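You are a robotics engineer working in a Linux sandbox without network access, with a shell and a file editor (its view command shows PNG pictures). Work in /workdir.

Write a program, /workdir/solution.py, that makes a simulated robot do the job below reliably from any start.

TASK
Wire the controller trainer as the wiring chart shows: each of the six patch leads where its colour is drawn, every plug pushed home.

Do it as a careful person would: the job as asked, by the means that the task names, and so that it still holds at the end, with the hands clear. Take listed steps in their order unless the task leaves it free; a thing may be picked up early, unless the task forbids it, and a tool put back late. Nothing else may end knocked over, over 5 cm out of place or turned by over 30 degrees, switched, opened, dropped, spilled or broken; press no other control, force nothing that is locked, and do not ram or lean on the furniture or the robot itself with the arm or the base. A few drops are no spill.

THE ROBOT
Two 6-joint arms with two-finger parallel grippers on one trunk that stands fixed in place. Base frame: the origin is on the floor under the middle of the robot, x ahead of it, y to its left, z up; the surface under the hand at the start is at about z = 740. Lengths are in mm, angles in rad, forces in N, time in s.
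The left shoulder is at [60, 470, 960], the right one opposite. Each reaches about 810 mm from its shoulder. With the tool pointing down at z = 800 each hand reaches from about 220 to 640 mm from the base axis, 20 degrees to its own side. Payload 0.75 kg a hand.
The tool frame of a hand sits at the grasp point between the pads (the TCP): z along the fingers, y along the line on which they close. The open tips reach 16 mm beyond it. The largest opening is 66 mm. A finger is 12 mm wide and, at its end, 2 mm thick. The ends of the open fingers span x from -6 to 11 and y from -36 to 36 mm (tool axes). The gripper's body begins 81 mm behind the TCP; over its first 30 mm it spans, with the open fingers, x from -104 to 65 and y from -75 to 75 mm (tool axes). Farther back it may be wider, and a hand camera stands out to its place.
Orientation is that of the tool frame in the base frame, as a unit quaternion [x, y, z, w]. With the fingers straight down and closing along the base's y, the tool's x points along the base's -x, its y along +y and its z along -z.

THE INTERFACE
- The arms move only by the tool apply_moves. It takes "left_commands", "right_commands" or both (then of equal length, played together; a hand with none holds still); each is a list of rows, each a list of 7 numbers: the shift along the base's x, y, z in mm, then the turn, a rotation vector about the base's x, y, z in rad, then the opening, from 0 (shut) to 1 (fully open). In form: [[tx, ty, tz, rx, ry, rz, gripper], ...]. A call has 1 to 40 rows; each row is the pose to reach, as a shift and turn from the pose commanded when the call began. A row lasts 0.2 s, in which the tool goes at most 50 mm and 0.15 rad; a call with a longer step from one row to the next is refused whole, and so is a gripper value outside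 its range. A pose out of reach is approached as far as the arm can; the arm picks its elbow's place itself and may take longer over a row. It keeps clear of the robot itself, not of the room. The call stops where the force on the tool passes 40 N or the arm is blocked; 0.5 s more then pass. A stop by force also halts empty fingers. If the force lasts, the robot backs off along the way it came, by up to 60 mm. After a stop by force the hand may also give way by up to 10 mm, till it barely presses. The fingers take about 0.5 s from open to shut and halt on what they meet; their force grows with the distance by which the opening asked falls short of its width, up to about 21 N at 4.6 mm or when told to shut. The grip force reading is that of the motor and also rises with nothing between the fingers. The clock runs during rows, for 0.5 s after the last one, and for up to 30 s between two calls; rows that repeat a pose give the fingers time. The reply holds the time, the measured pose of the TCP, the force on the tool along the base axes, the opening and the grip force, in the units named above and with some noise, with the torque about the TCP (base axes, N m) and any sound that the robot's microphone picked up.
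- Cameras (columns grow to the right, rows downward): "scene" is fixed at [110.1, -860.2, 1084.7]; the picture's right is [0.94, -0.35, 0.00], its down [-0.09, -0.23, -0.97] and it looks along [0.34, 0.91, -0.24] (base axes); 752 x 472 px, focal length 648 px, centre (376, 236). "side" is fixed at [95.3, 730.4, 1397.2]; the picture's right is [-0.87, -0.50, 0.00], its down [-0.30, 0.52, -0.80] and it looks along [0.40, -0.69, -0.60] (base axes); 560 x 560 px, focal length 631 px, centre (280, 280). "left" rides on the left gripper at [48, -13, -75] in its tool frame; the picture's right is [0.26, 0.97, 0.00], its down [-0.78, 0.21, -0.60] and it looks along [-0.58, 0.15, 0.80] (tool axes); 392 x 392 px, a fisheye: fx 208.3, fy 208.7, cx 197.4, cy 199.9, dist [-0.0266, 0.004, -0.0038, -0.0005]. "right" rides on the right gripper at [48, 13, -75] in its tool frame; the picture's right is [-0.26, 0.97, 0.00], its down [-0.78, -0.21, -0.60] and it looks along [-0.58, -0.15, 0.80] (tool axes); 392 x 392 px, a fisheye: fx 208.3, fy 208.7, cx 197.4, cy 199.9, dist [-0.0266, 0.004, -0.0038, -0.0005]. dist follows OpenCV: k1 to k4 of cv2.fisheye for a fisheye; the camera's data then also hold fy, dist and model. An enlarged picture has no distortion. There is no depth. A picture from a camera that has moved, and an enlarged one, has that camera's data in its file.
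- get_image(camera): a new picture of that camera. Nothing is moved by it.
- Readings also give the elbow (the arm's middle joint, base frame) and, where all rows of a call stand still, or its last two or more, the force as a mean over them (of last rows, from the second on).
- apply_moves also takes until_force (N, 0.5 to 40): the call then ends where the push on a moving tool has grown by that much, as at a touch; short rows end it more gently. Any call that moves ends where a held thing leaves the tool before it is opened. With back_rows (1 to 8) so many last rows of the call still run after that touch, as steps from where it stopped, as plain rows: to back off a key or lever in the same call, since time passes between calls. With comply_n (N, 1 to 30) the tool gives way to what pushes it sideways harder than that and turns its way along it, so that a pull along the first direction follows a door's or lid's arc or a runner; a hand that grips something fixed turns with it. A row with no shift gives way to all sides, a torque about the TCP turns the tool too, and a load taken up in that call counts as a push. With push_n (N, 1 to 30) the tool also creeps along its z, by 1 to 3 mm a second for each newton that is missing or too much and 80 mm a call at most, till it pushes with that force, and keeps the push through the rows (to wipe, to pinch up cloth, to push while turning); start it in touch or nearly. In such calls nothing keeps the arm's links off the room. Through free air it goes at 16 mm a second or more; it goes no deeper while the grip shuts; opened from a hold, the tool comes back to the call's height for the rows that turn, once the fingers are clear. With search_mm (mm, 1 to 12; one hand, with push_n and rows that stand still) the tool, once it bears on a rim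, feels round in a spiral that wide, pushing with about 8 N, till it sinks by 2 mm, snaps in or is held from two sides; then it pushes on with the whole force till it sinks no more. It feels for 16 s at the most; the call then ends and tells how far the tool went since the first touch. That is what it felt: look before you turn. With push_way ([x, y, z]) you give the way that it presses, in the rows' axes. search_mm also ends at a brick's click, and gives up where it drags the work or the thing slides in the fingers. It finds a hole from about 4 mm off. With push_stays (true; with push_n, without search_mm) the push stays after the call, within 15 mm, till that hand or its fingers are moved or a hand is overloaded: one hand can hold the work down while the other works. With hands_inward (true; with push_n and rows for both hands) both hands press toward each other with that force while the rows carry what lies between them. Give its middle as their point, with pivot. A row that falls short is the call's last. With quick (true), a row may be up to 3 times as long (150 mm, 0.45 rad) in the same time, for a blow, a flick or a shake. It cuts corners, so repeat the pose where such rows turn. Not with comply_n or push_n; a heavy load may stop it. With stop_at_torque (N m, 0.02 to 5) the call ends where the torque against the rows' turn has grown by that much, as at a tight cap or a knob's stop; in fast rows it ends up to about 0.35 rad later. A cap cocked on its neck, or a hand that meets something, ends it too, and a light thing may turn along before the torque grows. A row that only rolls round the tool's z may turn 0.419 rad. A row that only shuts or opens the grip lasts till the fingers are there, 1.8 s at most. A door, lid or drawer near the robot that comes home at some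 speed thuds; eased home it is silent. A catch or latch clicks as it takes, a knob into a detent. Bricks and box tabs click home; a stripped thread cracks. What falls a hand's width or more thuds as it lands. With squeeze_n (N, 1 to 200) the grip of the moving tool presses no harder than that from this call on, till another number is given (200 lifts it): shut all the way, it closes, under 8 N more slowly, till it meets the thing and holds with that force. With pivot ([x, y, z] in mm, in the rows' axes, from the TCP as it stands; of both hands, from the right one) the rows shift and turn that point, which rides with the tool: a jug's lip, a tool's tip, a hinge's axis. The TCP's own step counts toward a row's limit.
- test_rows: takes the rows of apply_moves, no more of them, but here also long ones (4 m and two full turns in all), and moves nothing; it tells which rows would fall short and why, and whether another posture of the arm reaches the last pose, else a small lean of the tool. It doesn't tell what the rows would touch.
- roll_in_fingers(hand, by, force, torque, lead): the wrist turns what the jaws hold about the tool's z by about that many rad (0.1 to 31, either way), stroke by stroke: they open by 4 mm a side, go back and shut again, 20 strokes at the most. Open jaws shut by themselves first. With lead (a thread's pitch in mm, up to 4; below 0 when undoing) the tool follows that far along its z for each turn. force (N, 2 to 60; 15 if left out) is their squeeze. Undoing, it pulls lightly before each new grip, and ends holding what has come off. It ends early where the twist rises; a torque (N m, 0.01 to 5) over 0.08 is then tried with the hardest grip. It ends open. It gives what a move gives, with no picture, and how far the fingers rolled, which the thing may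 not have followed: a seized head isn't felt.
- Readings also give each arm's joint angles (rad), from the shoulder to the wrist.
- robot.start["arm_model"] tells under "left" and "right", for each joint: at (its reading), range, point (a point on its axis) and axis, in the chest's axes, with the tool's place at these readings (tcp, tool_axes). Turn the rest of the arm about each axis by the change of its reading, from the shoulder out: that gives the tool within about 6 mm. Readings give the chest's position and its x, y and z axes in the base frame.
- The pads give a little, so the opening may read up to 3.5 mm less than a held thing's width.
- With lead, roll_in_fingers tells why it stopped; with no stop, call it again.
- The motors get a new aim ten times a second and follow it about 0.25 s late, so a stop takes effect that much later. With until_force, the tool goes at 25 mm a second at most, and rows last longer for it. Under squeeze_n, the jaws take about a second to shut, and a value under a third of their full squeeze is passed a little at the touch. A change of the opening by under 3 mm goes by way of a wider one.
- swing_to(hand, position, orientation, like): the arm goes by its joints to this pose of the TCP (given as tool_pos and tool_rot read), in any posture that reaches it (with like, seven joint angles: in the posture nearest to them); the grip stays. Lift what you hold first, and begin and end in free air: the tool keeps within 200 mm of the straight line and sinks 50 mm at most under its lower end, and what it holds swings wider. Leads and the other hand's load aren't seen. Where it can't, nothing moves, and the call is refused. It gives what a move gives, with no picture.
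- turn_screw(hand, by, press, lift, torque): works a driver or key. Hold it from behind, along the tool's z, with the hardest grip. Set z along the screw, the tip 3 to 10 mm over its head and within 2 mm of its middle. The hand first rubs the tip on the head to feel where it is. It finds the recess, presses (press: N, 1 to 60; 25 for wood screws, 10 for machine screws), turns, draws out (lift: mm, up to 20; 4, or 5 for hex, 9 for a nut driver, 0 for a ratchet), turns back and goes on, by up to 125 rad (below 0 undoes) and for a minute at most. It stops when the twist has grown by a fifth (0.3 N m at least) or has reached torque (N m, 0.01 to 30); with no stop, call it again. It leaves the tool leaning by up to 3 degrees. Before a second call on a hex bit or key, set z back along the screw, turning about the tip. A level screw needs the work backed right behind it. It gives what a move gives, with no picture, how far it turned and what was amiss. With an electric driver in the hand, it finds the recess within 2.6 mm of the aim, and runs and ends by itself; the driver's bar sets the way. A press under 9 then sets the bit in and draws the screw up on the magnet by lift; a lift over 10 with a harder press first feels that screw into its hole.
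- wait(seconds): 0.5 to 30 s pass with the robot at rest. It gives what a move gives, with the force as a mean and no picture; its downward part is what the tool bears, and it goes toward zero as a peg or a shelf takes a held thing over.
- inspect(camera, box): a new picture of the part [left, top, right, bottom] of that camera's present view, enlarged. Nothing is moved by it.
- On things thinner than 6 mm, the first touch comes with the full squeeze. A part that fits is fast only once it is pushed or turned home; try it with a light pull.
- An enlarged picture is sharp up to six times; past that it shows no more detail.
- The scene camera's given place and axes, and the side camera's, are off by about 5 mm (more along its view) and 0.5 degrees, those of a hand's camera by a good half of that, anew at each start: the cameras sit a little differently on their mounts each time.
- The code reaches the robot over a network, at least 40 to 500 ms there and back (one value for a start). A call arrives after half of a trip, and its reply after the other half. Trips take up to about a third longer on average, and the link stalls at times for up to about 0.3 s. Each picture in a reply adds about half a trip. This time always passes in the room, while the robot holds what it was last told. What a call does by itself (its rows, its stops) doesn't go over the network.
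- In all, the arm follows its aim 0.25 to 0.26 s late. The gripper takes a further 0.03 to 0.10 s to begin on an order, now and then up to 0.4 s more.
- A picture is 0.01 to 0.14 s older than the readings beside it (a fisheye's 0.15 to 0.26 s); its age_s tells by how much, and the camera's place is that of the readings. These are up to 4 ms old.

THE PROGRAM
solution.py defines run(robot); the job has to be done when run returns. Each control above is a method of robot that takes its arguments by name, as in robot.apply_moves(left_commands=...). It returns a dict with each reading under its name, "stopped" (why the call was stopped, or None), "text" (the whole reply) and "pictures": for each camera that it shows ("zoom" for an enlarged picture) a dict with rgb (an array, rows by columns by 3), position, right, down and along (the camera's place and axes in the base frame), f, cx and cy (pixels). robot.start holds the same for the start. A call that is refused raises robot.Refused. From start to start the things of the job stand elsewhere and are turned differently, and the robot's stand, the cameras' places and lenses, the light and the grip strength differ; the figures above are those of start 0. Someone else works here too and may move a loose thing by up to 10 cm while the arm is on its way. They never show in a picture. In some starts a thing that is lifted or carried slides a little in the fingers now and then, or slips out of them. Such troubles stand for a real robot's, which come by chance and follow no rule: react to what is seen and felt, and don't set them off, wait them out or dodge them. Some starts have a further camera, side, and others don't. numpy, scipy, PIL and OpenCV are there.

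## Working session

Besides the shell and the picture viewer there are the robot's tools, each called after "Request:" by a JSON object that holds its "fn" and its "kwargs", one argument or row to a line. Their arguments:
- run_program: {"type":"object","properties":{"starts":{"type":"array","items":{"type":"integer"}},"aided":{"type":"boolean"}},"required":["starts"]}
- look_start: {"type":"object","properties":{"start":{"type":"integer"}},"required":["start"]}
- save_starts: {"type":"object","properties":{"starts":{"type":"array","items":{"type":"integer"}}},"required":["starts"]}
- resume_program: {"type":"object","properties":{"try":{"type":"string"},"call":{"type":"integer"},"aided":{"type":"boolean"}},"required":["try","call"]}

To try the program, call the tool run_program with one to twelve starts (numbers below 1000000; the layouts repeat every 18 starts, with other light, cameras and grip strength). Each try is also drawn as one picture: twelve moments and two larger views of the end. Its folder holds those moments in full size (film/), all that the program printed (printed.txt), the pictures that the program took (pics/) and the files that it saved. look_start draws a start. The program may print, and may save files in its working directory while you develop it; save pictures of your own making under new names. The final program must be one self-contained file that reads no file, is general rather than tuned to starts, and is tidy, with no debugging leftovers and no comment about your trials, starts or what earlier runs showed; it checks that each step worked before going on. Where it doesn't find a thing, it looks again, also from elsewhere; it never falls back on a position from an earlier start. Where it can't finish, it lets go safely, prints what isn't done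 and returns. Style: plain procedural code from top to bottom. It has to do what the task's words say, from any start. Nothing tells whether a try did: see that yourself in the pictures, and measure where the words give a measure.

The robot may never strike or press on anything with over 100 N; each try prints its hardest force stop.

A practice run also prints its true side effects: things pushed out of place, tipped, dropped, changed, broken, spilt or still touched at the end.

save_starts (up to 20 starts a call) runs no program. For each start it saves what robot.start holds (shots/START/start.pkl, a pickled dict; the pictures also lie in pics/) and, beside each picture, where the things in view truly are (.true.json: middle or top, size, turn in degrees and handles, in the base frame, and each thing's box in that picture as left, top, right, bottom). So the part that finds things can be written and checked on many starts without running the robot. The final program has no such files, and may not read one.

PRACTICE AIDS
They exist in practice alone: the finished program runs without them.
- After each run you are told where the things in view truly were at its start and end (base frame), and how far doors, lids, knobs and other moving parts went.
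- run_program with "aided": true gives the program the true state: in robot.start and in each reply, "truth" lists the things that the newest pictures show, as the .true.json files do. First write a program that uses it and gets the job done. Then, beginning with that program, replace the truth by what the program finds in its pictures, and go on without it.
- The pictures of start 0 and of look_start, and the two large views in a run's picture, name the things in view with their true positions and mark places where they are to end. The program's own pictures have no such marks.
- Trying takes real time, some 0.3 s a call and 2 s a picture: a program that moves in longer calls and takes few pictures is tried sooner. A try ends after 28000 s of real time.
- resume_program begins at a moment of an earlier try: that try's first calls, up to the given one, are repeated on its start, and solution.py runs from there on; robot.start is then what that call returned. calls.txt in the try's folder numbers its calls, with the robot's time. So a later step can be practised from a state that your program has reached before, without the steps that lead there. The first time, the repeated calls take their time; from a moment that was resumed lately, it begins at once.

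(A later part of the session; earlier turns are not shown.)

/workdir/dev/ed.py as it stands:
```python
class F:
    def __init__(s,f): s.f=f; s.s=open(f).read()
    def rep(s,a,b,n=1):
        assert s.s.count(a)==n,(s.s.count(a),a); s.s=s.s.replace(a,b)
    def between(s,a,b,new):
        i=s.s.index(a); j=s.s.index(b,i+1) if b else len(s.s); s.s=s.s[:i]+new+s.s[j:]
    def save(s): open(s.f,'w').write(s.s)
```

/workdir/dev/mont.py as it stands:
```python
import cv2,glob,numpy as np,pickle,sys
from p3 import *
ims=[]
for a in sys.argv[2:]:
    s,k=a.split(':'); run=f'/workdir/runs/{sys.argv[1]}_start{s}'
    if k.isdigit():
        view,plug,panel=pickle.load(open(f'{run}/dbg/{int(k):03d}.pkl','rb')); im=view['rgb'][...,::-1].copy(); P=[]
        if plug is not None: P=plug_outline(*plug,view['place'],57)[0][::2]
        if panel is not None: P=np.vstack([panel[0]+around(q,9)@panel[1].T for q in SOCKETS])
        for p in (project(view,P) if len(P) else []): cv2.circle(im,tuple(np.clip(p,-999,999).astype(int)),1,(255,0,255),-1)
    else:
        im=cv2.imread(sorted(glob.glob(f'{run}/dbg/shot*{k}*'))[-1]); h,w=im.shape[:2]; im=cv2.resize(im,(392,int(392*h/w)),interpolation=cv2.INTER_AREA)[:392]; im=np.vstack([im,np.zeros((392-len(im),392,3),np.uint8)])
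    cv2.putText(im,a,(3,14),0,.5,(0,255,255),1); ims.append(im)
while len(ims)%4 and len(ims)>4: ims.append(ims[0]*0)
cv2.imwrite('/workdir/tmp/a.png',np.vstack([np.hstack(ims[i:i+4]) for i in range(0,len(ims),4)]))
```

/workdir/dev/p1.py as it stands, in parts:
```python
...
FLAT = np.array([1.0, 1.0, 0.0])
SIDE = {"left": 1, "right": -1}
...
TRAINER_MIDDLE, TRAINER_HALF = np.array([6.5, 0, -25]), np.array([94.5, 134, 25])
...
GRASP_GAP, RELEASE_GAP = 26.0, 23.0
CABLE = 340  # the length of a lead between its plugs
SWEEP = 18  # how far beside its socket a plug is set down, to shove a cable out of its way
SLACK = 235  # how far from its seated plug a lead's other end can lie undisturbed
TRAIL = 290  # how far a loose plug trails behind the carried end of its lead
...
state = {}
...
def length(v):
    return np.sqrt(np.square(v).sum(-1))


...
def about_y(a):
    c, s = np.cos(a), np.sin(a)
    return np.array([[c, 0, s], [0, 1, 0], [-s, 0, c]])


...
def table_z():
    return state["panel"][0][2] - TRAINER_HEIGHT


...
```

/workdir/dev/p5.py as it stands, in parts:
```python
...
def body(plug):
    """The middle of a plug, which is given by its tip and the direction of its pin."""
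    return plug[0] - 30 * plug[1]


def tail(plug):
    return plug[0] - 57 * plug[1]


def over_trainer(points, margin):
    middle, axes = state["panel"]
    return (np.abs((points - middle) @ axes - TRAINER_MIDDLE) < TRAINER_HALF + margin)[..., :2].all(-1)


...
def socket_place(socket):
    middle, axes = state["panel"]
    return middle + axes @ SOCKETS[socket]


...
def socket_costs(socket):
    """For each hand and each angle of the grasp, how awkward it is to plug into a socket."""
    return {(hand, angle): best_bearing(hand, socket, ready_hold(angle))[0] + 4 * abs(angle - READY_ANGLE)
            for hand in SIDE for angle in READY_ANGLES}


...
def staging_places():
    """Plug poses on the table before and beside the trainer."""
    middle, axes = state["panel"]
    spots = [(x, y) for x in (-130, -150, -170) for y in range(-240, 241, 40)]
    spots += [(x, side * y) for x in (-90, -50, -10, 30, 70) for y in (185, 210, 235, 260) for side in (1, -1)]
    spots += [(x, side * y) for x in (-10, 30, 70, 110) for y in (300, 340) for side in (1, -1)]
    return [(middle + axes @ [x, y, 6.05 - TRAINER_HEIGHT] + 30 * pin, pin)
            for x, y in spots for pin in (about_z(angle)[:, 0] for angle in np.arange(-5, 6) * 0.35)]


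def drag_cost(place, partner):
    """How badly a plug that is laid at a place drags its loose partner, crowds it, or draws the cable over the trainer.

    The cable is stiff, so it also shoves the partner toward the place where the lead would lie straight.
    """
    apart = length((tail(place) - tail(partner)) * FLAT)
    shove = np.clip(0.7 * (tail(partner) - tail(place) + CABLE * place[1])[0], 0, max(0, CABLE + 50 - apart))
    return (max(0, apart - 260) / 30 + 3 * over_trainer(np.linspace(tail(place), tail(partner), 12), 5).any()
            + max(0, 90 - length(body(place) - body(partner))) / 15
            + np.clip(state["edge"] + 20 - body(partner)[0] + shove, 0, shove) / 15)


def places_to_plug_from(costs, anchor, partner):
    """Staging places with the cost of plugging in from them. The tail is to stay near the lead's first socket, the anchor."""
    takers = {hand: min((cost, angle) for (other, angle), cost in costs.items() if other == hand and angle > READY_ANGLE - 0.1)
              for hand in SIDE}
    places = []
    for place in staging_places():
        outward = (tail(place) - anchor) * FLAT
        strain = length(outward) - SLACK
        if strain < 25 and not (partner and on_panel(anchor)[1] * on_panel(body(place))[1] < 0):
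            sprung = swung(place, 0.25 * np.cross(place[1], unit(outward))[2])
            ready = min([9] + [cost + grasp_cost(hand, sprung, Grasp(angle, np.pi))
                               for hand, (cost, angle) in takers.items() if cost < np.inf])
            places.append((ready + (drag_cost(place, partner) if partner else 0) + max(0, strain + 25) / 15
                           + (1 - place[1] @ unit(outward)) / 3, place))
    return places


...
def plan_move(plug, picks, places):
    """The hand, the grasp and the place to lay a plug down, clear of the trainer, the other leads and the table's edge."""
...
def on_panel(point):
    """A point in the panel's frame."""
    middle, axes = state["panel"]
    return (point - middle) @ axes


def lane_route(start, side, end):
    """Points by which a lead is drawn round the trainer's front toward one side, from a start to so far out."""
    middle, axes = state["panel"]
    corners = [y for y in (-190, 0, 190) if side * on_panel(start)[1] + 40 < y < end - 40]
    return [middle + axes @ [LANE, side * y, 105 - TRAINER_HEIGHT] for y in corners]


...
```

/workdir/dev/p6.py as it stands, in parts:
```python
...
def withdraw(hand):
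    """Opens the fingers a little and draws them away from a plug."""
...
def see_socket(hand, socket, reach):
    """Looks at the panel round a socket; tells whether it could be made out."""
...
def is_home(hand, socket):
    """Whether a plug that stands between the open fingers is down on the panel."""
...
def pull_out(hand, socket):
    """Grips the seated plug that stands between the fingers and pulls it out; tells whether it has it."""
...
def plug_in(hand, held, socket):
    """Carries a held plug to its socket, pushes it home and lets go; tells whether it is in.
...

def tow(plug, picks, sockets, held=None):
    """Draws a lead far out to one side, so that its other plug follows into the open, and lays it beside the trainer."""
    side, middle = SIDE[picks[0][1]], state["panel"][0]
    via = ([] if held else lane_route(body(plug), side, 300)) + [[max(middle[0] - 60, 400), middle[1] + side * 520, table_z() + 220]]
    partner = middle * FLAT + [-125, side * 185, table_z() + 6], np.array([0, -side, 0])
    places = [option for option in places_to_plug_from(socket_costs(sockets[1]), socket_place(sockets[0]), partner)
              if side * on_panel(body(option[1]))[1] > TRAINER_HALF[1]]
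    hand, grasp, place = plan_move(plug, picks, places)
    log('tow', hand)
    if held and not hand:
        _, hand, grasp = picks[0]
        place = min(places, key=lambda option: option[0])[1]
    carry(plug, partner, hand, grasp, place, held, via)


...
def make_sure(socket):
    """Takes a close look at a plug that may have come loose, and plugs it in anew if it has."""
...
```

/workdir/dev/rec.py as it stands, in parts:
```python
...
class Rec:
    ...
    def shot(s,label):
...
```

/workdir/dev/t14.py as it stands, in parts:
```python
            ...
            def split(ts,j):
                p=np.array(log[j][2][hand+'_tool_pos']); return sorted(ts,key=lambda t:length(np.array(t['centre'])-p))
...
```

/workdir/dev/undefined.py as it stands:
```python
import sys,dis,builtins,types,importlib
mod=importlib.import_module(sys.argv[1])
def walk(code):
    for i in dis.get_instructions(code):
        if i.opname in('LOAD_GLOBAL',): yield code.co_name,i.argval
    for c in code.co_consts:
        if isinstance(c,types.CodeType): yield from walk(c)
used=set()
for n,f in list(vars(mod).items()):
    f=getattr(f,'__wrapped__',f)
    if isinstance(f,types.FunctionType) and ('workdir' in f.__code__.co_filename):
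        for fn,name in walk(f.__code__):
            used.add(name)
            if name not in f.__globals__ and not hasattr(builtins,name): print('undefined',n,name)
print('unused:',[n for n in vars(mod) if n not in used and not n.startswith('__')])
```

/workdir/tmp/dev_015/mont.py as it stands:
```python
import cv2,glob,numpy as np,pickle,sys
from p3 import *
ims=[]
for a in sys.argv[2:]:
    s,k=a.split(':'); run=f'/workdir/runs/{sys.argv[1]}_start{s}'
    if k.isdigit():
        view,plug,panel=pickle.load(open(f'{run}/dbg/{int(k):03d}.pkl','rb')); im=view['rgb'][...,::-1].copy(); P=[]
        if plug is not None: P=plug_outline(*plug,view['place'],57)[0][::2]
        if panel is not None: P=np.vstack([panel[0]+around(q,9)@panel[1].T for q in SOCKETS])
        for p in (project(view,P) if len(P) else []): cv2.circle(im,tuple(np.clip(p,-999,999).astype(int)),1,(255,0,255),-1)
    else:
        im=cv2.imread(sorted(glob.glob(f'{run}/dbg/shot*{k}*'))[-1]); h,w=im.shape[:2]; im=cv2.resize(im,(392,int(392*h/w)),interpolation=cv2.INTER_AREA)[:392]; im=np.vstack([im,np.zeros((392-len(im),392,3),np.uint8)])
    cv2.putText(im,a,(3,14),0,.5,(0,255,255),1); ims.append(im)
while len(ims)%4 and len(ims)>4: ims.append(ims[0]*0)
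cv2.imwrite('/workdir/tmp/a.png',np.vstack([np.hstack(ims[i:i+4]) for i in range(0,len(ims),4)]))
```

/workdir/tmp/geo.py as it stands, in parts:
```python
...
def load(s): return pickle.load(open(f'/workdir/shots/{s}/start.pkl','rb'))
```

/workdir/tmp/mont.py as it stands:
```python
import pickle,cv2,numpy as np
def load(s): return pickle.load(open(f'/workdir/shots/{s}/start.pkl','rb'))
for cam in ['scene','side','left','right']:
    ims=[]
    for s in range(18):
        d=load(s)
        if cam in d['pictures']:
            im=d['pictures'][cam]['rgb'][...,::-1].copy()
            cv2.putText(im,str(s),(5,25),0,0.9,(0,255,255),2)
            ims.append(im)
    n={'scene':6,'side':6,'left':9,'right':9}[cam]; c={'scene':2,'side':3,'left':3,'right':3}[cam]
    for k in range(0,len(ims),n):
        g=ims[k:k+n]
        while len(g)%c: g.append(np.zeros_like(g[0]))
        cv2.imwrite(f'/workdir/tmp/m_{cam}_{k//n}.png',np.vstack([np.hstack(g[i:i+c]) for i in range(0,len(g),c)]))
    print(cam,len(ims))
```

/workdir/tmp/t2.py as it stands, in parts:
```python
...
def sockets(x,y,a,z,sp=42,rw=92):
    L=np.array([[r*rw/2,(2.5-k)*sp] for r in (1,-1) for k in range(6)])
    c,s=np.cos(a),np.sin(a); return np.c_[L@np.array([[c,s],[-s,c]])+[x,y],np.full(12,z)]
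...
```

```bash
cd /workdir/dev; cat tr2.py; grep -n -A14 "tow" ../runs/019_start31/log.txt | tail -22 | cut -c1-200; python tr2.py 019_start31 green 918 936; grep -n -A14 "tow" ../runs/019_start34/log.txt | head -12 | cut -c1-200; python tr2.py 019_start34 red 603 622
```

```text
import sys,pickle,glob
from p1 import *
np.set_printoptions(precision=1,suppress=True,linewidth=220)
st,log=pickle.load(open(f'/workdir/runs/{sys.argv[1]}/calls.pkl','rb'))
col=sys.argv[2]
for i in range(int(sys.argv[3])-1,min(len(log),int(sys.argv[4]))):
    name,kw,r=log[i]
    h='left' if 'left_commands' in kw else 'right' if 'right_commands' in kw else None
    T=[t for t in r.get('truth',[]) if t['name']==col+' plug' and t['centre'][2]>770]
    s=' '.join(f"{np.array(t['centre']).astype(int)} t{t['tilt']} {t['foot_top_z']}" for t in T)
    if h: print(i+1,h[0],len(kw[h+'_commands']),np.array(kw[h+'_commands'][-1][:3]),np.array(r[h+'_tool_pos']),np.array(r[h+'_ft_force']).round(),r[h+'_gripper_width'],r.get('heard',''),r.get('stopped') or '',s)
261-[607 1206s #130] confirm red 0.74 [433.5 281.7 745. ] 82.0 pitch 1.0 slid -0.2
262-[607 1206s] plan red 0 {'left': 0.2, 'right': inf} 0.3 -85 left [ 51. 180.   0.   0.]
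263-[612 1221s #131] confirm red 0.98 [480.1 263.6 746.3] 9.0 pitch 6.0 slid -1.7
264-[614 1224s #132] confirm red 0.99 [479.8 263.4 746.4] 9.0 pitch 6.0 slid -2.2
265-[616 1228s] down [0.4 0.  1.6] [-0.1 -0.1 -0.1] [-8.8, 1.8, 12.3] grasp [ 51. 180.   0.   0.] 0 pinch 0 NOTE 1.9 NOTE 3.6
266-[617 1230s] grip 10.9 [26.3  0.  32.5] 51.0
--
458:[918 1689s] tow right
459-[918 1689s] move right [ 90. 180.   0.   0.] [ 513.7 -232.1  744.8] 0.0 [[346.0, 8.0, 844.0], [371.0, -180.0, 844.0], [430.0, -493.0, 959.0]]
460-[923 1707s #219] confirm green 0.88 [314.5  49.2 745.3] -73.0 pitch 2.0 slid -0.1
461-[925 1709s #220] confirm green 0.9 [314.4  49.2 745.3] -73.0 pitch 2.0 slid -0.3
462-[927 1714s] down [0.7 0.1 3.4] [ 0.2  0.  -0.2] [0.9, -1.3, 11.1] grasp [ 90. 180.   0.   0.] 0 pinch 0 NOTE 4.0 NOTE 5.4
463-[928 1716s] grip 10.9 [36.1  0.  13.1] 90.0
464-[932 1731s] laid 10.9 [ 513.3 -231.2  744.5]
465-[937 1736s] ===== green 1 10
466-[966 1801s] trouble 0 []
467-[969 1804s] ===== green 2 10
468-[971 1808s #221] tracked [-0.1 -0.1  0.8] [ 0.4 -0.3 -0. ] 5.1 0.71
469-[998 1875s] trouble 0 []
470-[1001 1877s] ===== green 3 10
471-[1003 1881s #222] tracked [-0.2  0.1  1.1] [-0.   0.1  0.1] 5.5 0.65
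472-[1031 1950s] trouble 0 []
919 l 27 [-202.3  160.7   60.4] [ 333.2  448.9 1026. ] [ 1. -0.  1.] 22.6   
920 r 2 [0. 0. 0.] [ 327.6 -456.2 1031.3] [-0. -0. -1.] 25.7   
921 r 28 [ -13.3  501.8 -212.1] [313.   40.9 808.1] [ 0.  1. -0.] 25.7   
922 r 6 [ 1.1  5.3 -8.9] [314.2  46.  799.1] [-2. -6. -0.] 25.7   
924 r 7 [ -0.8   2.1 -18.9] [313.1  48.2 780.8] [2. 4. 0.] 25.7   
926 r 8 [ -0.1   0.6 -19.6] [313.9  49.  765.1] [-3. -7.  2.] 25.7   
927 r 8 [ -1.   -0.2 -12.9] [313.3  48.2 757.6] [ 1. -1. 11.] 26.5   
928 r 2 [0. 0. 0.] [313.   49.5 757.9] [ 0. -1.  6.] 10.9   
929 r 8 [ 0.3 -0.1 55.1] [312.2  46.7 794.5] [-1. -0. -1.] 10.9   [311  41 783] t91 [775.0, 792.0]
930 r 40 [ 190.4 -284.7   -8.9] [ 504.2 -233.1  806.1] [1. 0. 2.] 10.9   [ 510 -232  796] t88 [787.0, 805.0]
931 r 2 [3.4 1.9 8.8] [ 504.1 -233.1  805.8] [-2. -1. -1.] 10.9   [ 510 -232  796] t88 [787.0, 805.0]
932 r 11 [  1.7  -2.8 -48.5] [ 504.7 -235.   757.3] [-3. -0.  0.] 10.9   
933 r 2 [0. 0. 0.] [ 504.8 -234.9  757.4] [-2. -1. -0.] 23.0   
934 r 10 [ 0.2 -0.4 52.1] [ 505.1 -235.6  804.1] [ 2.  2. -2.] 23.0 thud, thud  
259:[603 1262s] tow left
260-[603 1262s] move left [115. 180.   0.  10.] [357.7 292.2 745.7] 40.0 [[262.0, 32.0, 845.0], [263.0, 222.0, 845.0], [400.0, 552.0, 960.0]]
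261-[608 1280s #126] confirm red 0.77 [ 276.1 -130.9  745.7] 93.0 pitch 0.0 slid 0.5
262-[610 1283s #127] confirm red 0.73 [ 276.1 -131.1  745.8] 93.0 pitch 0.0 slid 0.9
263-[612 1288s] down [-0.3 -0.1  0.2] [-0.1 -0.2 -0.2] [0.0, -0.1, 0.2] grasp [115. 180.   0.  10.] 0 pinch 0 NOTE 0.6 NOTE 2.2
264-[613 1289s] grip 11.1 [33.4  0.  -2.3] 115.0
265-[617 1306s] laid 11.1 [357.2 293.3 749.9]
266-[622 1312s] ===== red 1 8
267-[625 1316s #128] confirm red 0.99 [343.8 288.7 745.9] 33.0 pitch 1.0 slid 0.4
268-[653 1377s] trouble 1 [np.False_]
269:[653 1377s] tow left
270-[653 1377s] move left [90.  0.  0.  0.] [397.6 242.1 745.7] -20.0 [[400.0, 552.0, 960.0]]
604 r 20 [-254.3 -209.6   66. ] [ 332.2 -446.7 1028.7] [ 2.  1. -0.] 23.1   
605 l 2 [0. 0. 0.] [521.1 607.4 952.5] [ 1. -0.  1.] 26.2   
606 l 35 [-253.4 -715.  -135.8] [ 266.7 -102.2  810.1] [-1.  3. -0.] 26.2   
607 l 7 [  2.8 -13.7 -11.6] [ 269.4 -115.7  797.3] [-1.  2. -0.] 26.2   
609 l 7 [  2.1  -7.2 -15.9] [ 271.8 -121.9  781.5] [-1.  1.  1.] 26.2   
611 l 8 [  2.1 -11.9 -16.7] [ 273.7 -134.3  764.5] [ 1. -3.  0.] 26.2   
612 l 7 [ 0.2  0.5 -8.7] [ 274.  -134.1  758. ] [ 0. -0.  0.] 26.2   
613 l 2 [0. 0. 0.] [ 273.8 -134.3  758.3] [ 0. -1.  1.] 11.1   
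614 l 8 [ 0.1 -0.  55. ] [ 272.7 -133.3  800.8] [-0. -1. -1.] 11.1   [ 273 -128  789] t92 [779.0, 799.0]
615 l 40 [ 82.  425.5  24.6] [358.  287.6 851.3] [ 0. -0.  2.] 11.1   [360 289 840] t88 [831.0, 849.0]
616 l 6 [  3.2  -0.9 -28.5] [357.4 286.9 816.6] [-2.  1.  1.] 11.1   [360 289 805] t88 [796.0, 814.0]
617 l 12 [  0.4   4.4 -56.8] [356.9 292.1 761. ] [ 0.  0. -0.] 11.1   
618 l 2 [0. 0. 0.] [356.9 291.9 761.1] [ 1. -1. -1.] 23.1   
619 l 10 [13.3 10.9 48.2] [368.7 302.5 807.5] [-2. -0. -2.] 23.1   
```

```bash
cd /workdir/dev; for s in 18 20 22 24 27 33 34 35; do ls ../runs/019_start$s/dbg | grep shot | grep -E "red1|green1" | tr '\n' ' '; echo; done; grep -n "confirm\|tow" ../runs/019_start20/log.txt | tail -22 | cut -c1-120
```

```text
shot_0648_scene_red1.jpg shot_0649_side_red1.jpg shot_0800_scene_green1.jpg shot_0801_side_green1.jpg 
shot_0611_scene_red1.jpg shot_0612_side_red1.jpg shot_0816_scene_green1.jpg shot_0817_side_green1.jpg 
shot_0506_scene_red1.jpg shot_0507_side_red1.jpg shot_0653_scene_green1.jpg shot_0654_side_green1.jpg 
shot_0646_scene_red1.jpg shot_0647_side_red1.jpg shot_0796_scene_green1.jpg shot_0797_side_green1.jpg 
shot_0827_scene_red1.jpg shot_0828_side_red1.jpg shot_1011_scene_green1.jpg shot_1012_side_green1.jpg 
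shot_0608_scene_red1.jpg shot_0609_side_red1.jpg shot_0759_scene_green1.jpg shot_0760_side_green1.jpg 
shot_0620_scene_red1.jpg shot_0621_side_red1.jpg shot_0934_scene_red10.jpg shot_0935_side_red10.jpg shot_0967_scene_red11.jpg shot_0968_side_red11.jpg shot_1000_scene_red12.jpg shot_1001_side_red12.jpg shot_1033_scene_red13.jpg shot_1034_side_red13.jpg shot_1082_scene_green1.jpg shot_1083_side_green1.jpg 
shot_0737_scene_red1.jpg shot_0738_side_red1.jpg shot_0977_scene_green1.jpg shot_0978_side_green1.jpg 
350:[772 1399s #175] confirm green 0.91 [516.6 230.4 745.4] 7.0 pitch -1.0 slid 0.5
351:[775 1402s #176] confirm green 0.99 [483.8 252.7 745.4] -3.0 pitch 1.0 slid 0.5
353:[779 1414s #177] confirm green 1.0 [517.1 229.3 745.2] 7.0 pitch 1.0 slid -0.1
354:[781 1417s #178] confirm green 1.0 [516.8 228.9 745.3] 7.0 pitch 1.0 slid 0.3
359:[797 1454s #179] confirm green 0.98 [305.9 -17.4 745.3] -67.0 pitch 1.0 slid 0.3
360:[800 1458s #180] confirm green 0.78 [434.5 203.3 745.3] 46.0 pitch 1.0 slid -2.1
361:[800 1458s] tow right
363:[805 1475s #181] confirm green 0.89 [306.6 -18.2 745.5] -67.0 pitch 2.0 slid 0.7
364:[807 1477s #182] confirm green 0.69 [306.9 -19.4 745.6] -67.0 pitch 2.0 slid 0.9
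369:[821 1506s #183] confirm green 0.97 [ 434.2 -280.7  745.2] -15.0 pitch 1.0 slid 0.0
370:[824 1508s #184] confirm green 0.92 [ 395.  -336.   745.4] -98.0 pitch -2.0 slid 0.5
372:[828 1516s #185] confirm green 0.97 [ 434.6 -281.2  745.3] -15.0 pitch -1.0 slid 0.1
373:[830 1518s #186] confirm green 0.96 [ 434.4 -281.4  745.2] -15.0 pitch -1.0 slid -0.0
389:[860 1561s #193] confirm green 0.91 [ 438.3 -221.9  752. ] -116.0 pitch 24.0 slid 1.7
392:[865 1577s #194] confirm green 0.9 [ 438.8 -221.4  751.4] -116.0 pitch 23.0 slid -0.9
393:[867 1580s #195] confirm green 0.92 [ 438.8 -221.2  751.3] -115.0 pitch 23.0 slid -1.1
399:[880 1599s #197] confirm green 0.89 [ 437.7 -221.3  751.2] -115.0 pitch 23.0 slid 1.9
402:[884 1609s #198] confirm green 0.87 [ 437.7 -221.5  752.6] -115.0 pitch 26.0 slid 0.1
403:[886 1611s #199] confirm green 0.84 [ 437.8 -220.4  752.6] -115.0 pitch 26.0 slid -1.0
408:[902 1641s #200] confirm green 0.86 [ 429.5 -279.9  750.6] -70.0 pitch 21.0 slid -2.8
410:[906 1651s #201] confirm green 0.99 [ 429.3 -280.3  750.3] -70.0 pitch 20.0 slid -1.5
411:[908 1653s #202] confirm green 0.99 [ 428.9 -280.1  750.5] -70.0 pitch 21.0 slid -1.4
```

```bash
cd /workdir/dev; python mont.py 019 18:side_red1. 20:side_red1. 22:side_red1. 24:side_red1. 27:side_red1. 33:side_red1. 34:side_red1. 35:side_red1. 18:scene_green1. 20:scene_green1. 22:scene_green1. 24:scene_green1. 27:scene_green1. 33:scene_green1. 34:scene_green1. 35:scene_green1.
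```

```text
(no output)
```

View /workdir/tmp/a.png

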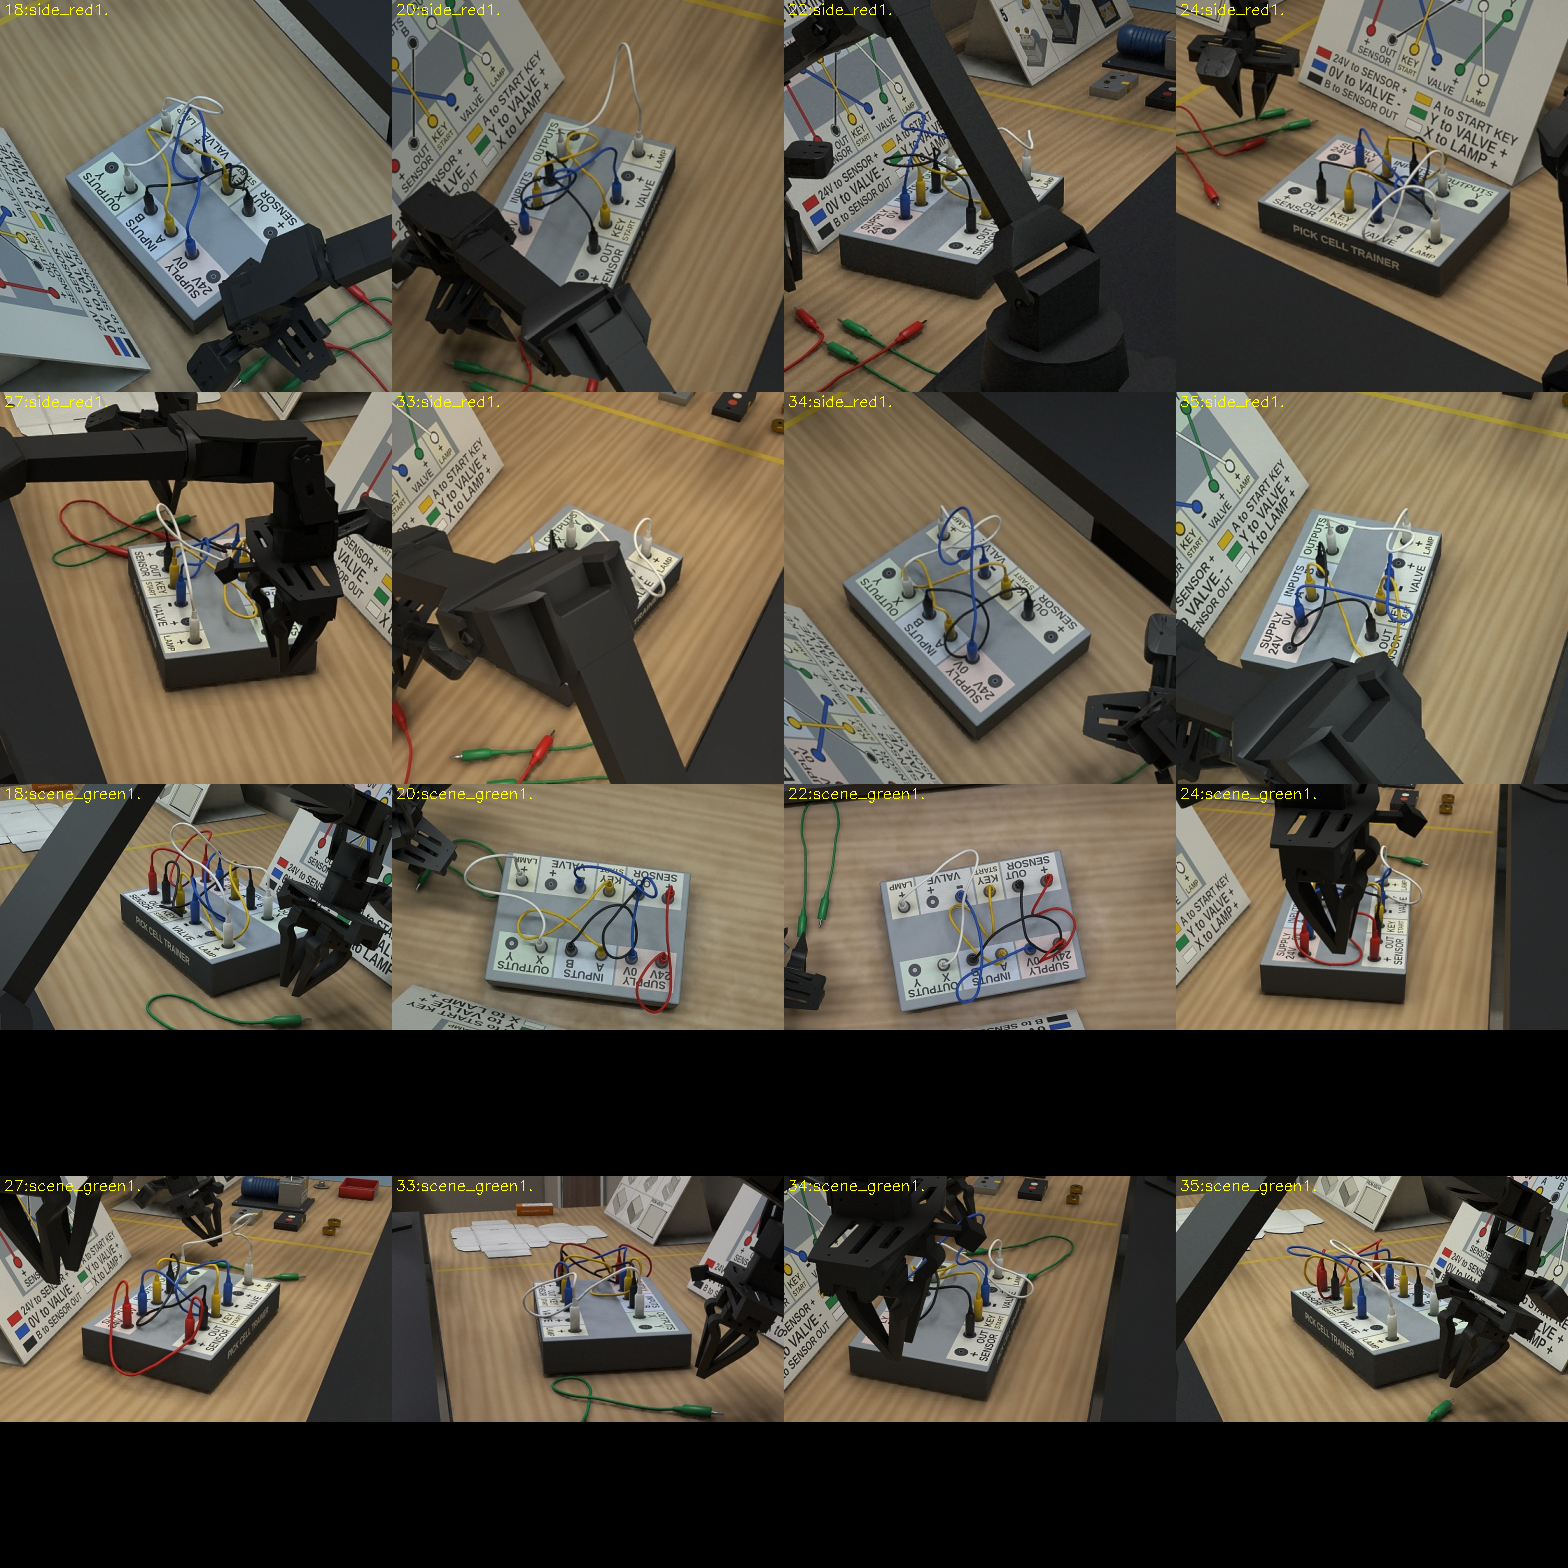

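```bash
cd /workdir/dev; cat > e24.py <<'E'
from ed import F
f=F('p5.py')
f.rep('''    spots += [(x, side * y) for x in (-10, 30, 70, 110) for y in (300, 340) for side in (1, -1)]
''','')
f.between('def drag_cost','def places_to_plug_from','''def drag_cost(place, partner):
    """How badly a plug that is laid at a place drags its loose partner, draws the cable over the trainer or crowds it."""
    apart = length((tail(place) - tail(partner)) * FLAT)
    return (max(0, apart - 260) / 30 + 3 * over_trainer(np.linspace(tail(place), tail(partner), 12), 5).any()
            + max(0, 90 - length(body(place) - body(partner))) / 15)


''')
f.save()
f=F('p1.py')
f.rep('CABLE = 340  # the length of a lead between its plugs\n','')
f.save()
f=F('p6.py')
f.between('def tow(','    hand, grasp, place = plan_move(plug, picks, places)','''def tow(plug, picks, sockets, held=None):
    """Draws a lead far out to one side, so that its other plug follows into the open, and lays it beside the trainer.

    The stiff cable may shove the other plug on the way back, so it is not to point at the table's edge or at the trainer.
    """
    side, middle = SIDE[picks[0][1]], state["panel"][0]
    via = ([] if held else lane_route(body(plug), side, 300)) + [[max(middle[0] - 50, 410), middle[1] + side * 520, table_z() + 220]]
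    partner = middle * FLAT + [-100, side * 210, table_z() + 6], np.array([0, -side, 0])
    places = [(cost + max(0, state["edge"] - (tail(place) - TRAIL * place[1])[0]) / 15, place)
              for cost, place in places_to_plug_from(socket_costs(sockets[1]), socket_place(sockets[0]), partner)
              if side * on_panel(body(place))[1] > TRAINER_HALF[1] and side * place[1][1] < 0.1]
''')
f.save()
E
python e24.py; python undefined.py p6; (timeout 560 python v13.py 0 1 4 7 9 12 > ../tmp/v1.txt 2>&1 & timeout 560 python v13.py 2 5 8 11 14 15 > ../tmp/v2.txt 2>&1; wait); cat ../tmp/v1.txt ../tmp/v2.txt | grep -E "start|red|green|undo|Err" | sed 's/=[0-9]*[lr]([^)]*)o[-0-9]*//g' | cut -c1-200
```

```text
unused: ['functools', 'NamedTuple', 'run']
start 0 [479.  16. 790.] 5 10775
   red Mr115>[-170,-80]@100v1 tow Ml115>[-150,160]@-100v3 =0l(0.2@-92) =6l(0.2@-105)   
   green Ml65>[-150,-80]@-40v2 tow Mr90>[-10,-260]@60v2 =5r(0.4@83) =10r(0.8@5)   
   undo unplug tow Mr51>[30,-260]@0v1
start 1 [413.  18. 787.] 1 8314
   red Mr90>[-150,0]@40v1 tow Ml90>[70,210]@-60v2 =0l(0.2@-110) =6l(0.3@-105)   
   green Ml90>[-150,-80]@-60v2 tow Mr90>[-10,-260]@60v2 =5r(0.2@105) =10r(1.0@0)   
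   undo unplug tow Mr51>[70,-260]@0v1
start 4 [392.  76. 791.] 4 8478
   red Mr90>[-130,-200]@100v0 tow Ml115>[70,260]@-100v3 =0l(0.2@-128) =6l(0.3@-105)   
   green Ml90>[-150,-80]@-20v2 tow Mr90>[70,-235]@20v2 =5r(0.2@101) =10r(0.9@5)   
   undo unplug tow Mr51>[70,-260]@0v1
start 7 [470.  67. 790.] 7 10443
   red Mr90>[-170,-40]@80v1 tow Ml90>[30,210]@-60v2 =0l(0.2@-101) =6l(0.3@-96)   
   green Ml90>[-170,-80]@-60v2 tow Mr65>[70,-235]@20v2 =5r(0.7@73) =10r(0.9@9)   
   undo unplug tow Mr51>[70,-260]@0v1
start 9 [372.  -5. 788.] -6 6636
   red Mr90>[-130,40]@20v1 tow Ml90>[70,235]@-80v2 =0l(0.2@-115) Ml65>[70,210]@-80v0 =6l(0.2@-115)   
   green Ml115>[-150,40]@-40v1 tow Mr90>[70,-260]@60v2 =5r(0.2@115) =10r(1.5@-5)   
   undo unplug tow Mr51>[70,-210]@20v1
start 12 [ 487. -138.  791.] -3 8490
   red Mr90>[-170,120]@80v2 tow Ml65>[70,260]@-20v2 =0l(0.8@-69) =6l(0.3@-83)   
   green Ml90>[-170,200]@-80v0 tow Mr115>[70,-260]@40v3 =5r(0.2@101) =10r(1.1@-5)   
   undo unplug tow Mr51>[30,-235]@0v1
start 2 [475. -21. 791.] 1 9846
   red Mr115>[-170,-80]@100v1 tow Ml115>[-150,160]@-100v3 =0l(0.2@-87) =6l(0.2@-105)   
   green Ml50>[-150,-120]@-60v2 tow Mr90>[30,-260]@60v2 =5r(0.2@92) =10r(1.0@0)   
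   undo unplug tow Mr51>[30,-260]@0v1
start 5 [ 472. -133.  791.] -11 11429
   red Mr115>[-170,40]@100v1 tow Ml90>[-50,235]@-100v2 =0l(0.8@-69) =6l(0.2@-87)   
   green Ml90>[-170,120]@-80v1 tow Mr90>[70,-210]@40v3 =5r(0.2@110) =10r(1.0@-9)   
   undo unplug tow Mr51>[70,-235]@0v1
start 8 [456. -41. 793.] 2 12144
   red Mr90>[-170,40]@80v2 tow Ml90>[30,260]@-60v2 =0l(0.2@-92) =6l(0.2@-110)   
   green Ml50>[-150,-120]@-60v2 tow Mr90>[70,-260]@60v2 =5r(0.2@101) =10r(1.1@0)   
   undo unplug tow Mr51>[70,-260]@0v1
start 11 [502. -94. 790.] -1 9492
   red Mr65>[-150,200]@80v2 tow Ml90>[-10,260]@-60v1 =0l(0.5@-69) =6l(0.2@-92)   
   green Ml65>[-170,0]@-80v1 tow Mr90>[70,-210]@60v2 =5r(0.2@92) =10r(1.0@0)   
   undo unplug tow Mr51>[30,-260]@0v1
start 14 [437. -91. 790.] 1 9261
   red Mr90>[-150,160]@80v1 tow Ml90>[70,235]@-20v1 =0l(0.3@-83) =6l(0.2@-105)   
   green Ml90>[-150,200]@-80v0 tow Mr115>[70,-260]@40v3 =5r(0.2@110) =10r(1.0@0)   
   undo unplug tow Mr51>[70,-260]@0v1
start 15 [410.  19. 791.] -8 8750
   red Mr90>[-150,0]@20v1 tow Ml90>[70,260]@0v2 =0l(0.2@-105) =6l(0.2@-119)   
   green Ml90>[-150,0]@-40v1 tow Mr90>[30,-260]@60v2 =5r(0.2@110) =10r(1.0@-9)   
   undo unplug tow Mr51>[70,-210]@20v1
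```

```bash
cd /workdir/dev; python - <<'E'
from ed import F
f=F('p6.py')
f.rep('''              if side * on_panel(body(place))[1] > TRAINER_HALF[1] and side * place[1][1] < 0.1]''','''              if side * on_panel(body(place))[1] > 0 and on_panel(body(place))[0] > -60 and side * place[1][1] < 0.1]''')
f.save()
E
cat > ../solution.py <<'E'
import sys, pickle, os, time, glob, traceback; sys.path.insert(0,'/workdir/dev')
import p6
from p6 import *
from rec import Rec
CASES={'24':(236,'black','right',3,92,[25.2,0,36.2],50.4),'34':(362,'blue','left',1,-110,[28.1,-.5,33.4],50.8),
       '33':(654,'red','left',6,-115,[28.3,-1.8,31.9],53.6),'18':(997,'green','right',10,None,[32.5,-1.1,27.3],62.3)}
def run(robot):
    s=os.getcwd().split('_start')[1]; n,colour,hand,socket,bearing,tip,ang=CASES[s]
    robot=Rec(robot)
    try:
        state.update(pickle.load(open(f'/workdir/runs/019_start{s}/state_{n}.pkl','rb')))
        state.update(robot=robot,logger=robot.logger,colour=colour,note=[],views=[],pinched=[]); robot.cams=state['cams']; state['reading']=robot.wait(seconds=0.5)
        state['gap'][hand]=23; state['sighted']=state['panel']; state['seated'][socket]=colour
        held=np.array(tip,float),about_y(np.radians(ang))[:,2]
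        see_socket(hand,socket,45)
        if not is_home(hand,socket):
            state['pinched'].append(socket)
            if pull_out(hand,socket): log('result',plug_in(hand,held,socket))
        withdraw(hand); robot.shot('after')
        make_sure(2); make_sure(8); make_sure(socket); robot.shot('after2')
    except Exception: p6.log(traceback.format_exc()); print(traceback.format_exc()[-300:])
    finally: robot.save()
E
```

```text
(no output)
```

Request:
{"fn": "resume_program", "kwargs": {
  "try": "019_start24",
  "call": 271,
  "aided": true
}}

```text
start 24: the program ran to its end; ended at 790 s after 125 calls; force stops 0; side effects: none; picture: runs/021_start24/film.png
truly, at the start (base frame, mm): red patch lead middle [424.0, -261.0, 742.0]; red plug middle [527.0, -248.0, 746.0], turned -96.0 degrees; red plug middle [547.0, -293.0, 746.0], turned -96.0 degrees; blue patch lead middle [470.0, 450.0, 742.0]; blue plug middle [573.0, 438.0, 746.0], turned -110.0 degrees; blue plug middle [581.0, 389.0, 746.0], turned -110.0 degrees; black patch lead middle [274.0, -218.0, 742.0]; black plug middle [352.0, -150.0, 746.0], turned -62.0 degrees; black plug middle [394.0, -176.0, 746.0], turned -62.0 degrees; yellow patch lead middle [331.0, 182.0, 742.0]; yellow plug middle [415.0, 242.0, 746.0], turned -67.0 degrees; yellow plug middle [454.0, 212.0, 746.0], turned -67.0 degrees; green patch lead middle [433.0, 354.0, 742.0]; green plug middle [531.0, 320.0, 746.0], turned -122.0 degrees; green plug middle [529.0, 271.0, 746.0], turned -122.0 degrees; white patch lead middle [411.0, -384.0, 742.0]
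truly, at the end (base frame, mm): red patch lead middle [424.0, -261.0, 742.0]; red plug middle [527.0, -248.0, 746.0], turned -95.0 degrees; red plug middle [547.0, -293.0, 746.0], turned -96.0 degrees; blue patch lead middle [470.0, 450.0, 742.0]; blue plug middle [573.0, 438.0, 746.0], turned -110.0 degrees; blue plug middle [581.0, 389.0, 746.0], turned -110.0 degrees; black patch lead middle [524.0, -63.0, 774.0]; black plug middle [435.0, -19.0, 796.0], turned 128.0 degrees; black plug middle [495.0, -173.0, 746.0], turned 40.0 degrees; yellow patch lead middle [439.0, 23.0, 841.0]; yellow plug middle [445.0, 52.0, 805.0], turned -15.0 degrees; yellow plug middle [354.0, 44.0, 805.0], turned -29.0 degrees; green patch lead middle [433.0, 354.0, 742.0]; green plug middle [531.0, 320.0, 746.0], turned -122.0 degrees; green plug middle [529.0, 271.0, 746.0], turned -122.0 degrees; white patch lead middle [411.0, -384.0, 742.0]
```

```bash
cd /workdir/runs; cut -c1-210 021_start24/log.txt
```

```text
[2 594s #1] socket 0.47 1.6 [ 0.9 -0.7  0.3] [-0.1  0.2 -0.1]
[3 594s #2] standing 3 black 3.25 true 3.01
[9 604s] unplugged pop 11.4 NOTE (np.float64(-12.0), [0.0, 1.1, 1.3]) NOTE (np.float64(-13.555555555555555), [0.1, 1.4, 3.0]) NOTE (np.float64(-15.11111111111111), [0.2, 2.6, 5.1]) NOTE (np.float64(-16.66666666
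[11 607s #3] held 0.57 0.72 [25.2  0.9 34.3] 51.8 1.0 24
[11 607s] bearing right 3 0.3 87.0 [ -0.9 -18.    0. ]
[14 612s #4] socket 1.0 4.2 [ 0.8 -0.8  1. ] [-0.1  0.1 -0.2]
[15 612s #5] held 0.66 0.76 [25.2  1.  34.3] 51.8 1.2 24
[17 615s #6] socket 1.0 3.5 [ 1.1 -0.5  0.3] [ 0.1 -0.1 -0.2]
[18 615s #7] held 0.64 0.71 [25.2  0.9 34.3] 51.8 1.1 24
[20 618s #8] sweep [-17.3   0.2   5.4] [-0.6, -1.4, 0.0]
[22 620s #9] sweep [-18.3   0.7  -0.5] [-1.0, 0.7, 1.8]
[24 623s #10] sweep [-0.3  2.8 -0.2] [-1.6, -0.7, 0.5]
[26 625s #11] sweep [12.6  4.7 -1.9] [-0.4, -1.8, 1.9]
[28 628s #12] sweep [ 8.1  3.7 -1.6] [-3.3, -3.6, 0.6]
[30 630s #13] socket 0.84 2.6 [ 0.9 -0.6  0.4] [-0.1  0.2 -0.3]
[30 630s] aim 4 [-0.3 -1.3 -1.7]
[31 632s] aim 4 [-2.3 -1.1  2.1]
[32 634s] aim 3.5 [-2.1 -0.6  5.1]
[33 635s] aim 3.5 [-1.1  0.5  3.9]
[34 637s] aim 3.5 [-1.1  0.3  4.9]
[35 639s] aim 3.5 [0.7 0.5 5.5]
[39 644s #14] socket 0.88 2.7 [ 1.  -0.4  0.3] [ 0.2  0.1 -0.2] NOTE [1.9, -0.9, -0.7] NOTE (7, [-0.2, -0.6, -1.2]) NOTE (0, [0.1, -0.3, -0.7])
[40 644s #15] held 0.4 0.75 [25.6 -1.1 32.4] 53.3 -1.5 24
[40 644s] contact -0.9 [ 2.8 -1.1 -0. ]
[40 644s] peck miss [ 1.6 -0.9 -1.3] 10.9 drift [ 0.2  0.1 -0.9] stray [-0.6 -0.7  0.9]
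[43 648s #16] socket 0.88 2.8 [ 1.  -0.6  0.4] [ 0.  -0.1 -0.2]
[43 648s] aim 4 [0.1 0.9 1.9]
[44 650s] aim 4 [1.5 0.4 5.6]
[45 652s] aim 3.5 [-0.3  0.   4.5]
[49 657s #17] socket 0.91 3.1 [ 0.9 -0.7  0.1] [-0.   0.2 -0.1] NOTE [0.7, -1.1, 1.6] NOTE (8, [0.2, -0.5, -2.3]) NOTE (0, [0.6, -0.2, -1.8])
[50 657s #18] held 0.69 0.81 [25.5 -0.9 32.4] 53.2 -1.0 24
[50 657s] contact -0.5 [ 1.1  0.1 -0. ]
[50 657s] peck miss [ 0.8 -1.9  0.1] 10.9 drift [ 0.1  0.1 -0.5] stray [-0.5 -1.3  0.6]
[53 661s #19] socket 0.94 3.1 [ 1.  -0.7  0.2] [ 0.   0.  -0.2]
[53 661s] aim 4 [ 0.6 -1.6  1.8]
[54 664s] aim 4 [0.9 0.2 4.8]
[55 665s] aim 3.5 [-0.1  3.3  0.9]
[56 667s] aim 3.5 [1.6 0.7 5.5]
[57 669s] aim 3.5 [-1.3 -0.5  4.9]
[58 671s] aim 3.5 [-0.4 -1.1  6.1]
[62 676s #20] socket 0.84 2.9 [ 1.1 -0.4  0.2] [ 0.1  0.  -0.2] NOTE [1.5, -2.2, 0.1] NOTE (10, [0.0, -0.1, -0.9]) NOTE (0, [0.0, 0.0, -0.6])
[63 676s #21] held 0.75 0.79 [25.5 -1.2 32.3] 53.4 -1.8 24
[63 676s] contact -1.4 [ 0.8 -0.5 -0. ]
[63 676s] peck miss [ 1.1 -1.9 -0.5] 10.9 drift [ 0.3  0.2 -1.3] stray [-0.7 -1.6  0.9]
[66 680s #22] socket 0.91 3.1 [ 0.9 -0.3  0.1] [ 0.  -0.1 -0.2]
[66 680s] aim 4 [-0.1 -0.8  2.6]
[67 682s] aim 4 [ 0.3 -1.2  4.2]
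[68 684s] aim 3.5 [-0.   0.3  3.8]
[72 688s #23] socket 0.84 2.8 [ 1.  -0.6  0.3] [ 0.1 -0.  -0.2] NOTE [1.6, -1.1, 5.4] NOTE (10, [-1.4, -1.6, -5.4]) NOTE (0, [-0.3, -1.4, -5.0])
[73 688s #24] held 0.67 0.75 [25.5 -1.2 32.3] 53.4 -1.8 24
[73 688s] contact -0.6 [-0.8 -1.7 -0. ]
[73 688s] peck miss [ 0.5 -0.9  0.3] 10.9 drift [ 0.1  0.1 -0.6] stray [-0.3 -1.1  0.4]
[76 693s #25] socket 0.94 3.1 [ 0.8 -0.8  0.3] [ 0.   0.  -0.3]
[76 693s] aim 4 [0.1 1.1 2.2]
[77 695s] aim 4 [ 2.3 -1.7  5.9]
[78 697s] aim 3.5 [-1.1  1.3  1.5]
[79 699s] aim 3.5 [ 0.3 -0.2  4.4]
[83 703s #26] socket 0.81 3.2 [ 0.8 -0.4  0.2] [-0.  -0.1 -0.2] NOTE [1.8, -1.5, 4.8] NOTE (10, [-0.7, -0.7, -5.8]) NOTE (0, [1.0, 0.1, -4.5])
[84 703s #27] held 0.73 0.87 [25.4 -1.2 32.2] 53.4 -2.2 24
[84 703s] contact 0.8 [1.9 4.  0. ]
[84 703s] peck miss [ 1.4 -2.6  0.4] 10.9 drift [-0.2 -0.1  0.8] stray [-0.8 -1.8  1. ]
[87 709s #28] held 0.54 0.57 [25.3 -1.4 32.3] 53.4 -2.8 24
[88 709s #29] held 0.59 0.94 [31.1  0.4 22.2] 74.0 1.0 38
[88 709s] bearing right 3 inf 0.0 [0. 0. 0.]
[88 709s] result False
[97 730s #30] socket 0.78 6.1 [ 0.7  0.8 -0.6] [-0.1  0.   0.2]
[99 733s #31] socket 0.78 4.3 [ 0.5  1.  -0.8] [-0.   0.   0.1]
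[101 738s] unplug 2 2.5
[102 738s #32] standing 2 yellow 0.25 true 0.01
[107 753s #33] socket 0.75 6.2 [-0.  -0.7 -0.6] [0.3 0.1 0.2]
[109 756s #34] socket 0.78 4.5 [-0.1 -0.8 -0.4] [ 0.3 -0.   0.3]
[111 761s] unplug 8 1.6
[112 761s #35] standing 8 yellow 0.25 true 0.01
[118 779s #36] socket 0.41 3.8 [ 0.8 -0.3  0.3] [-0.1  0.3 -0. ]
[120 782s #37] socket 0.03 2.5 [ 0.9 -0.1  0.2] [ 0.3 -0.   0.1]
[122 786s] unplug 3 7.5
```

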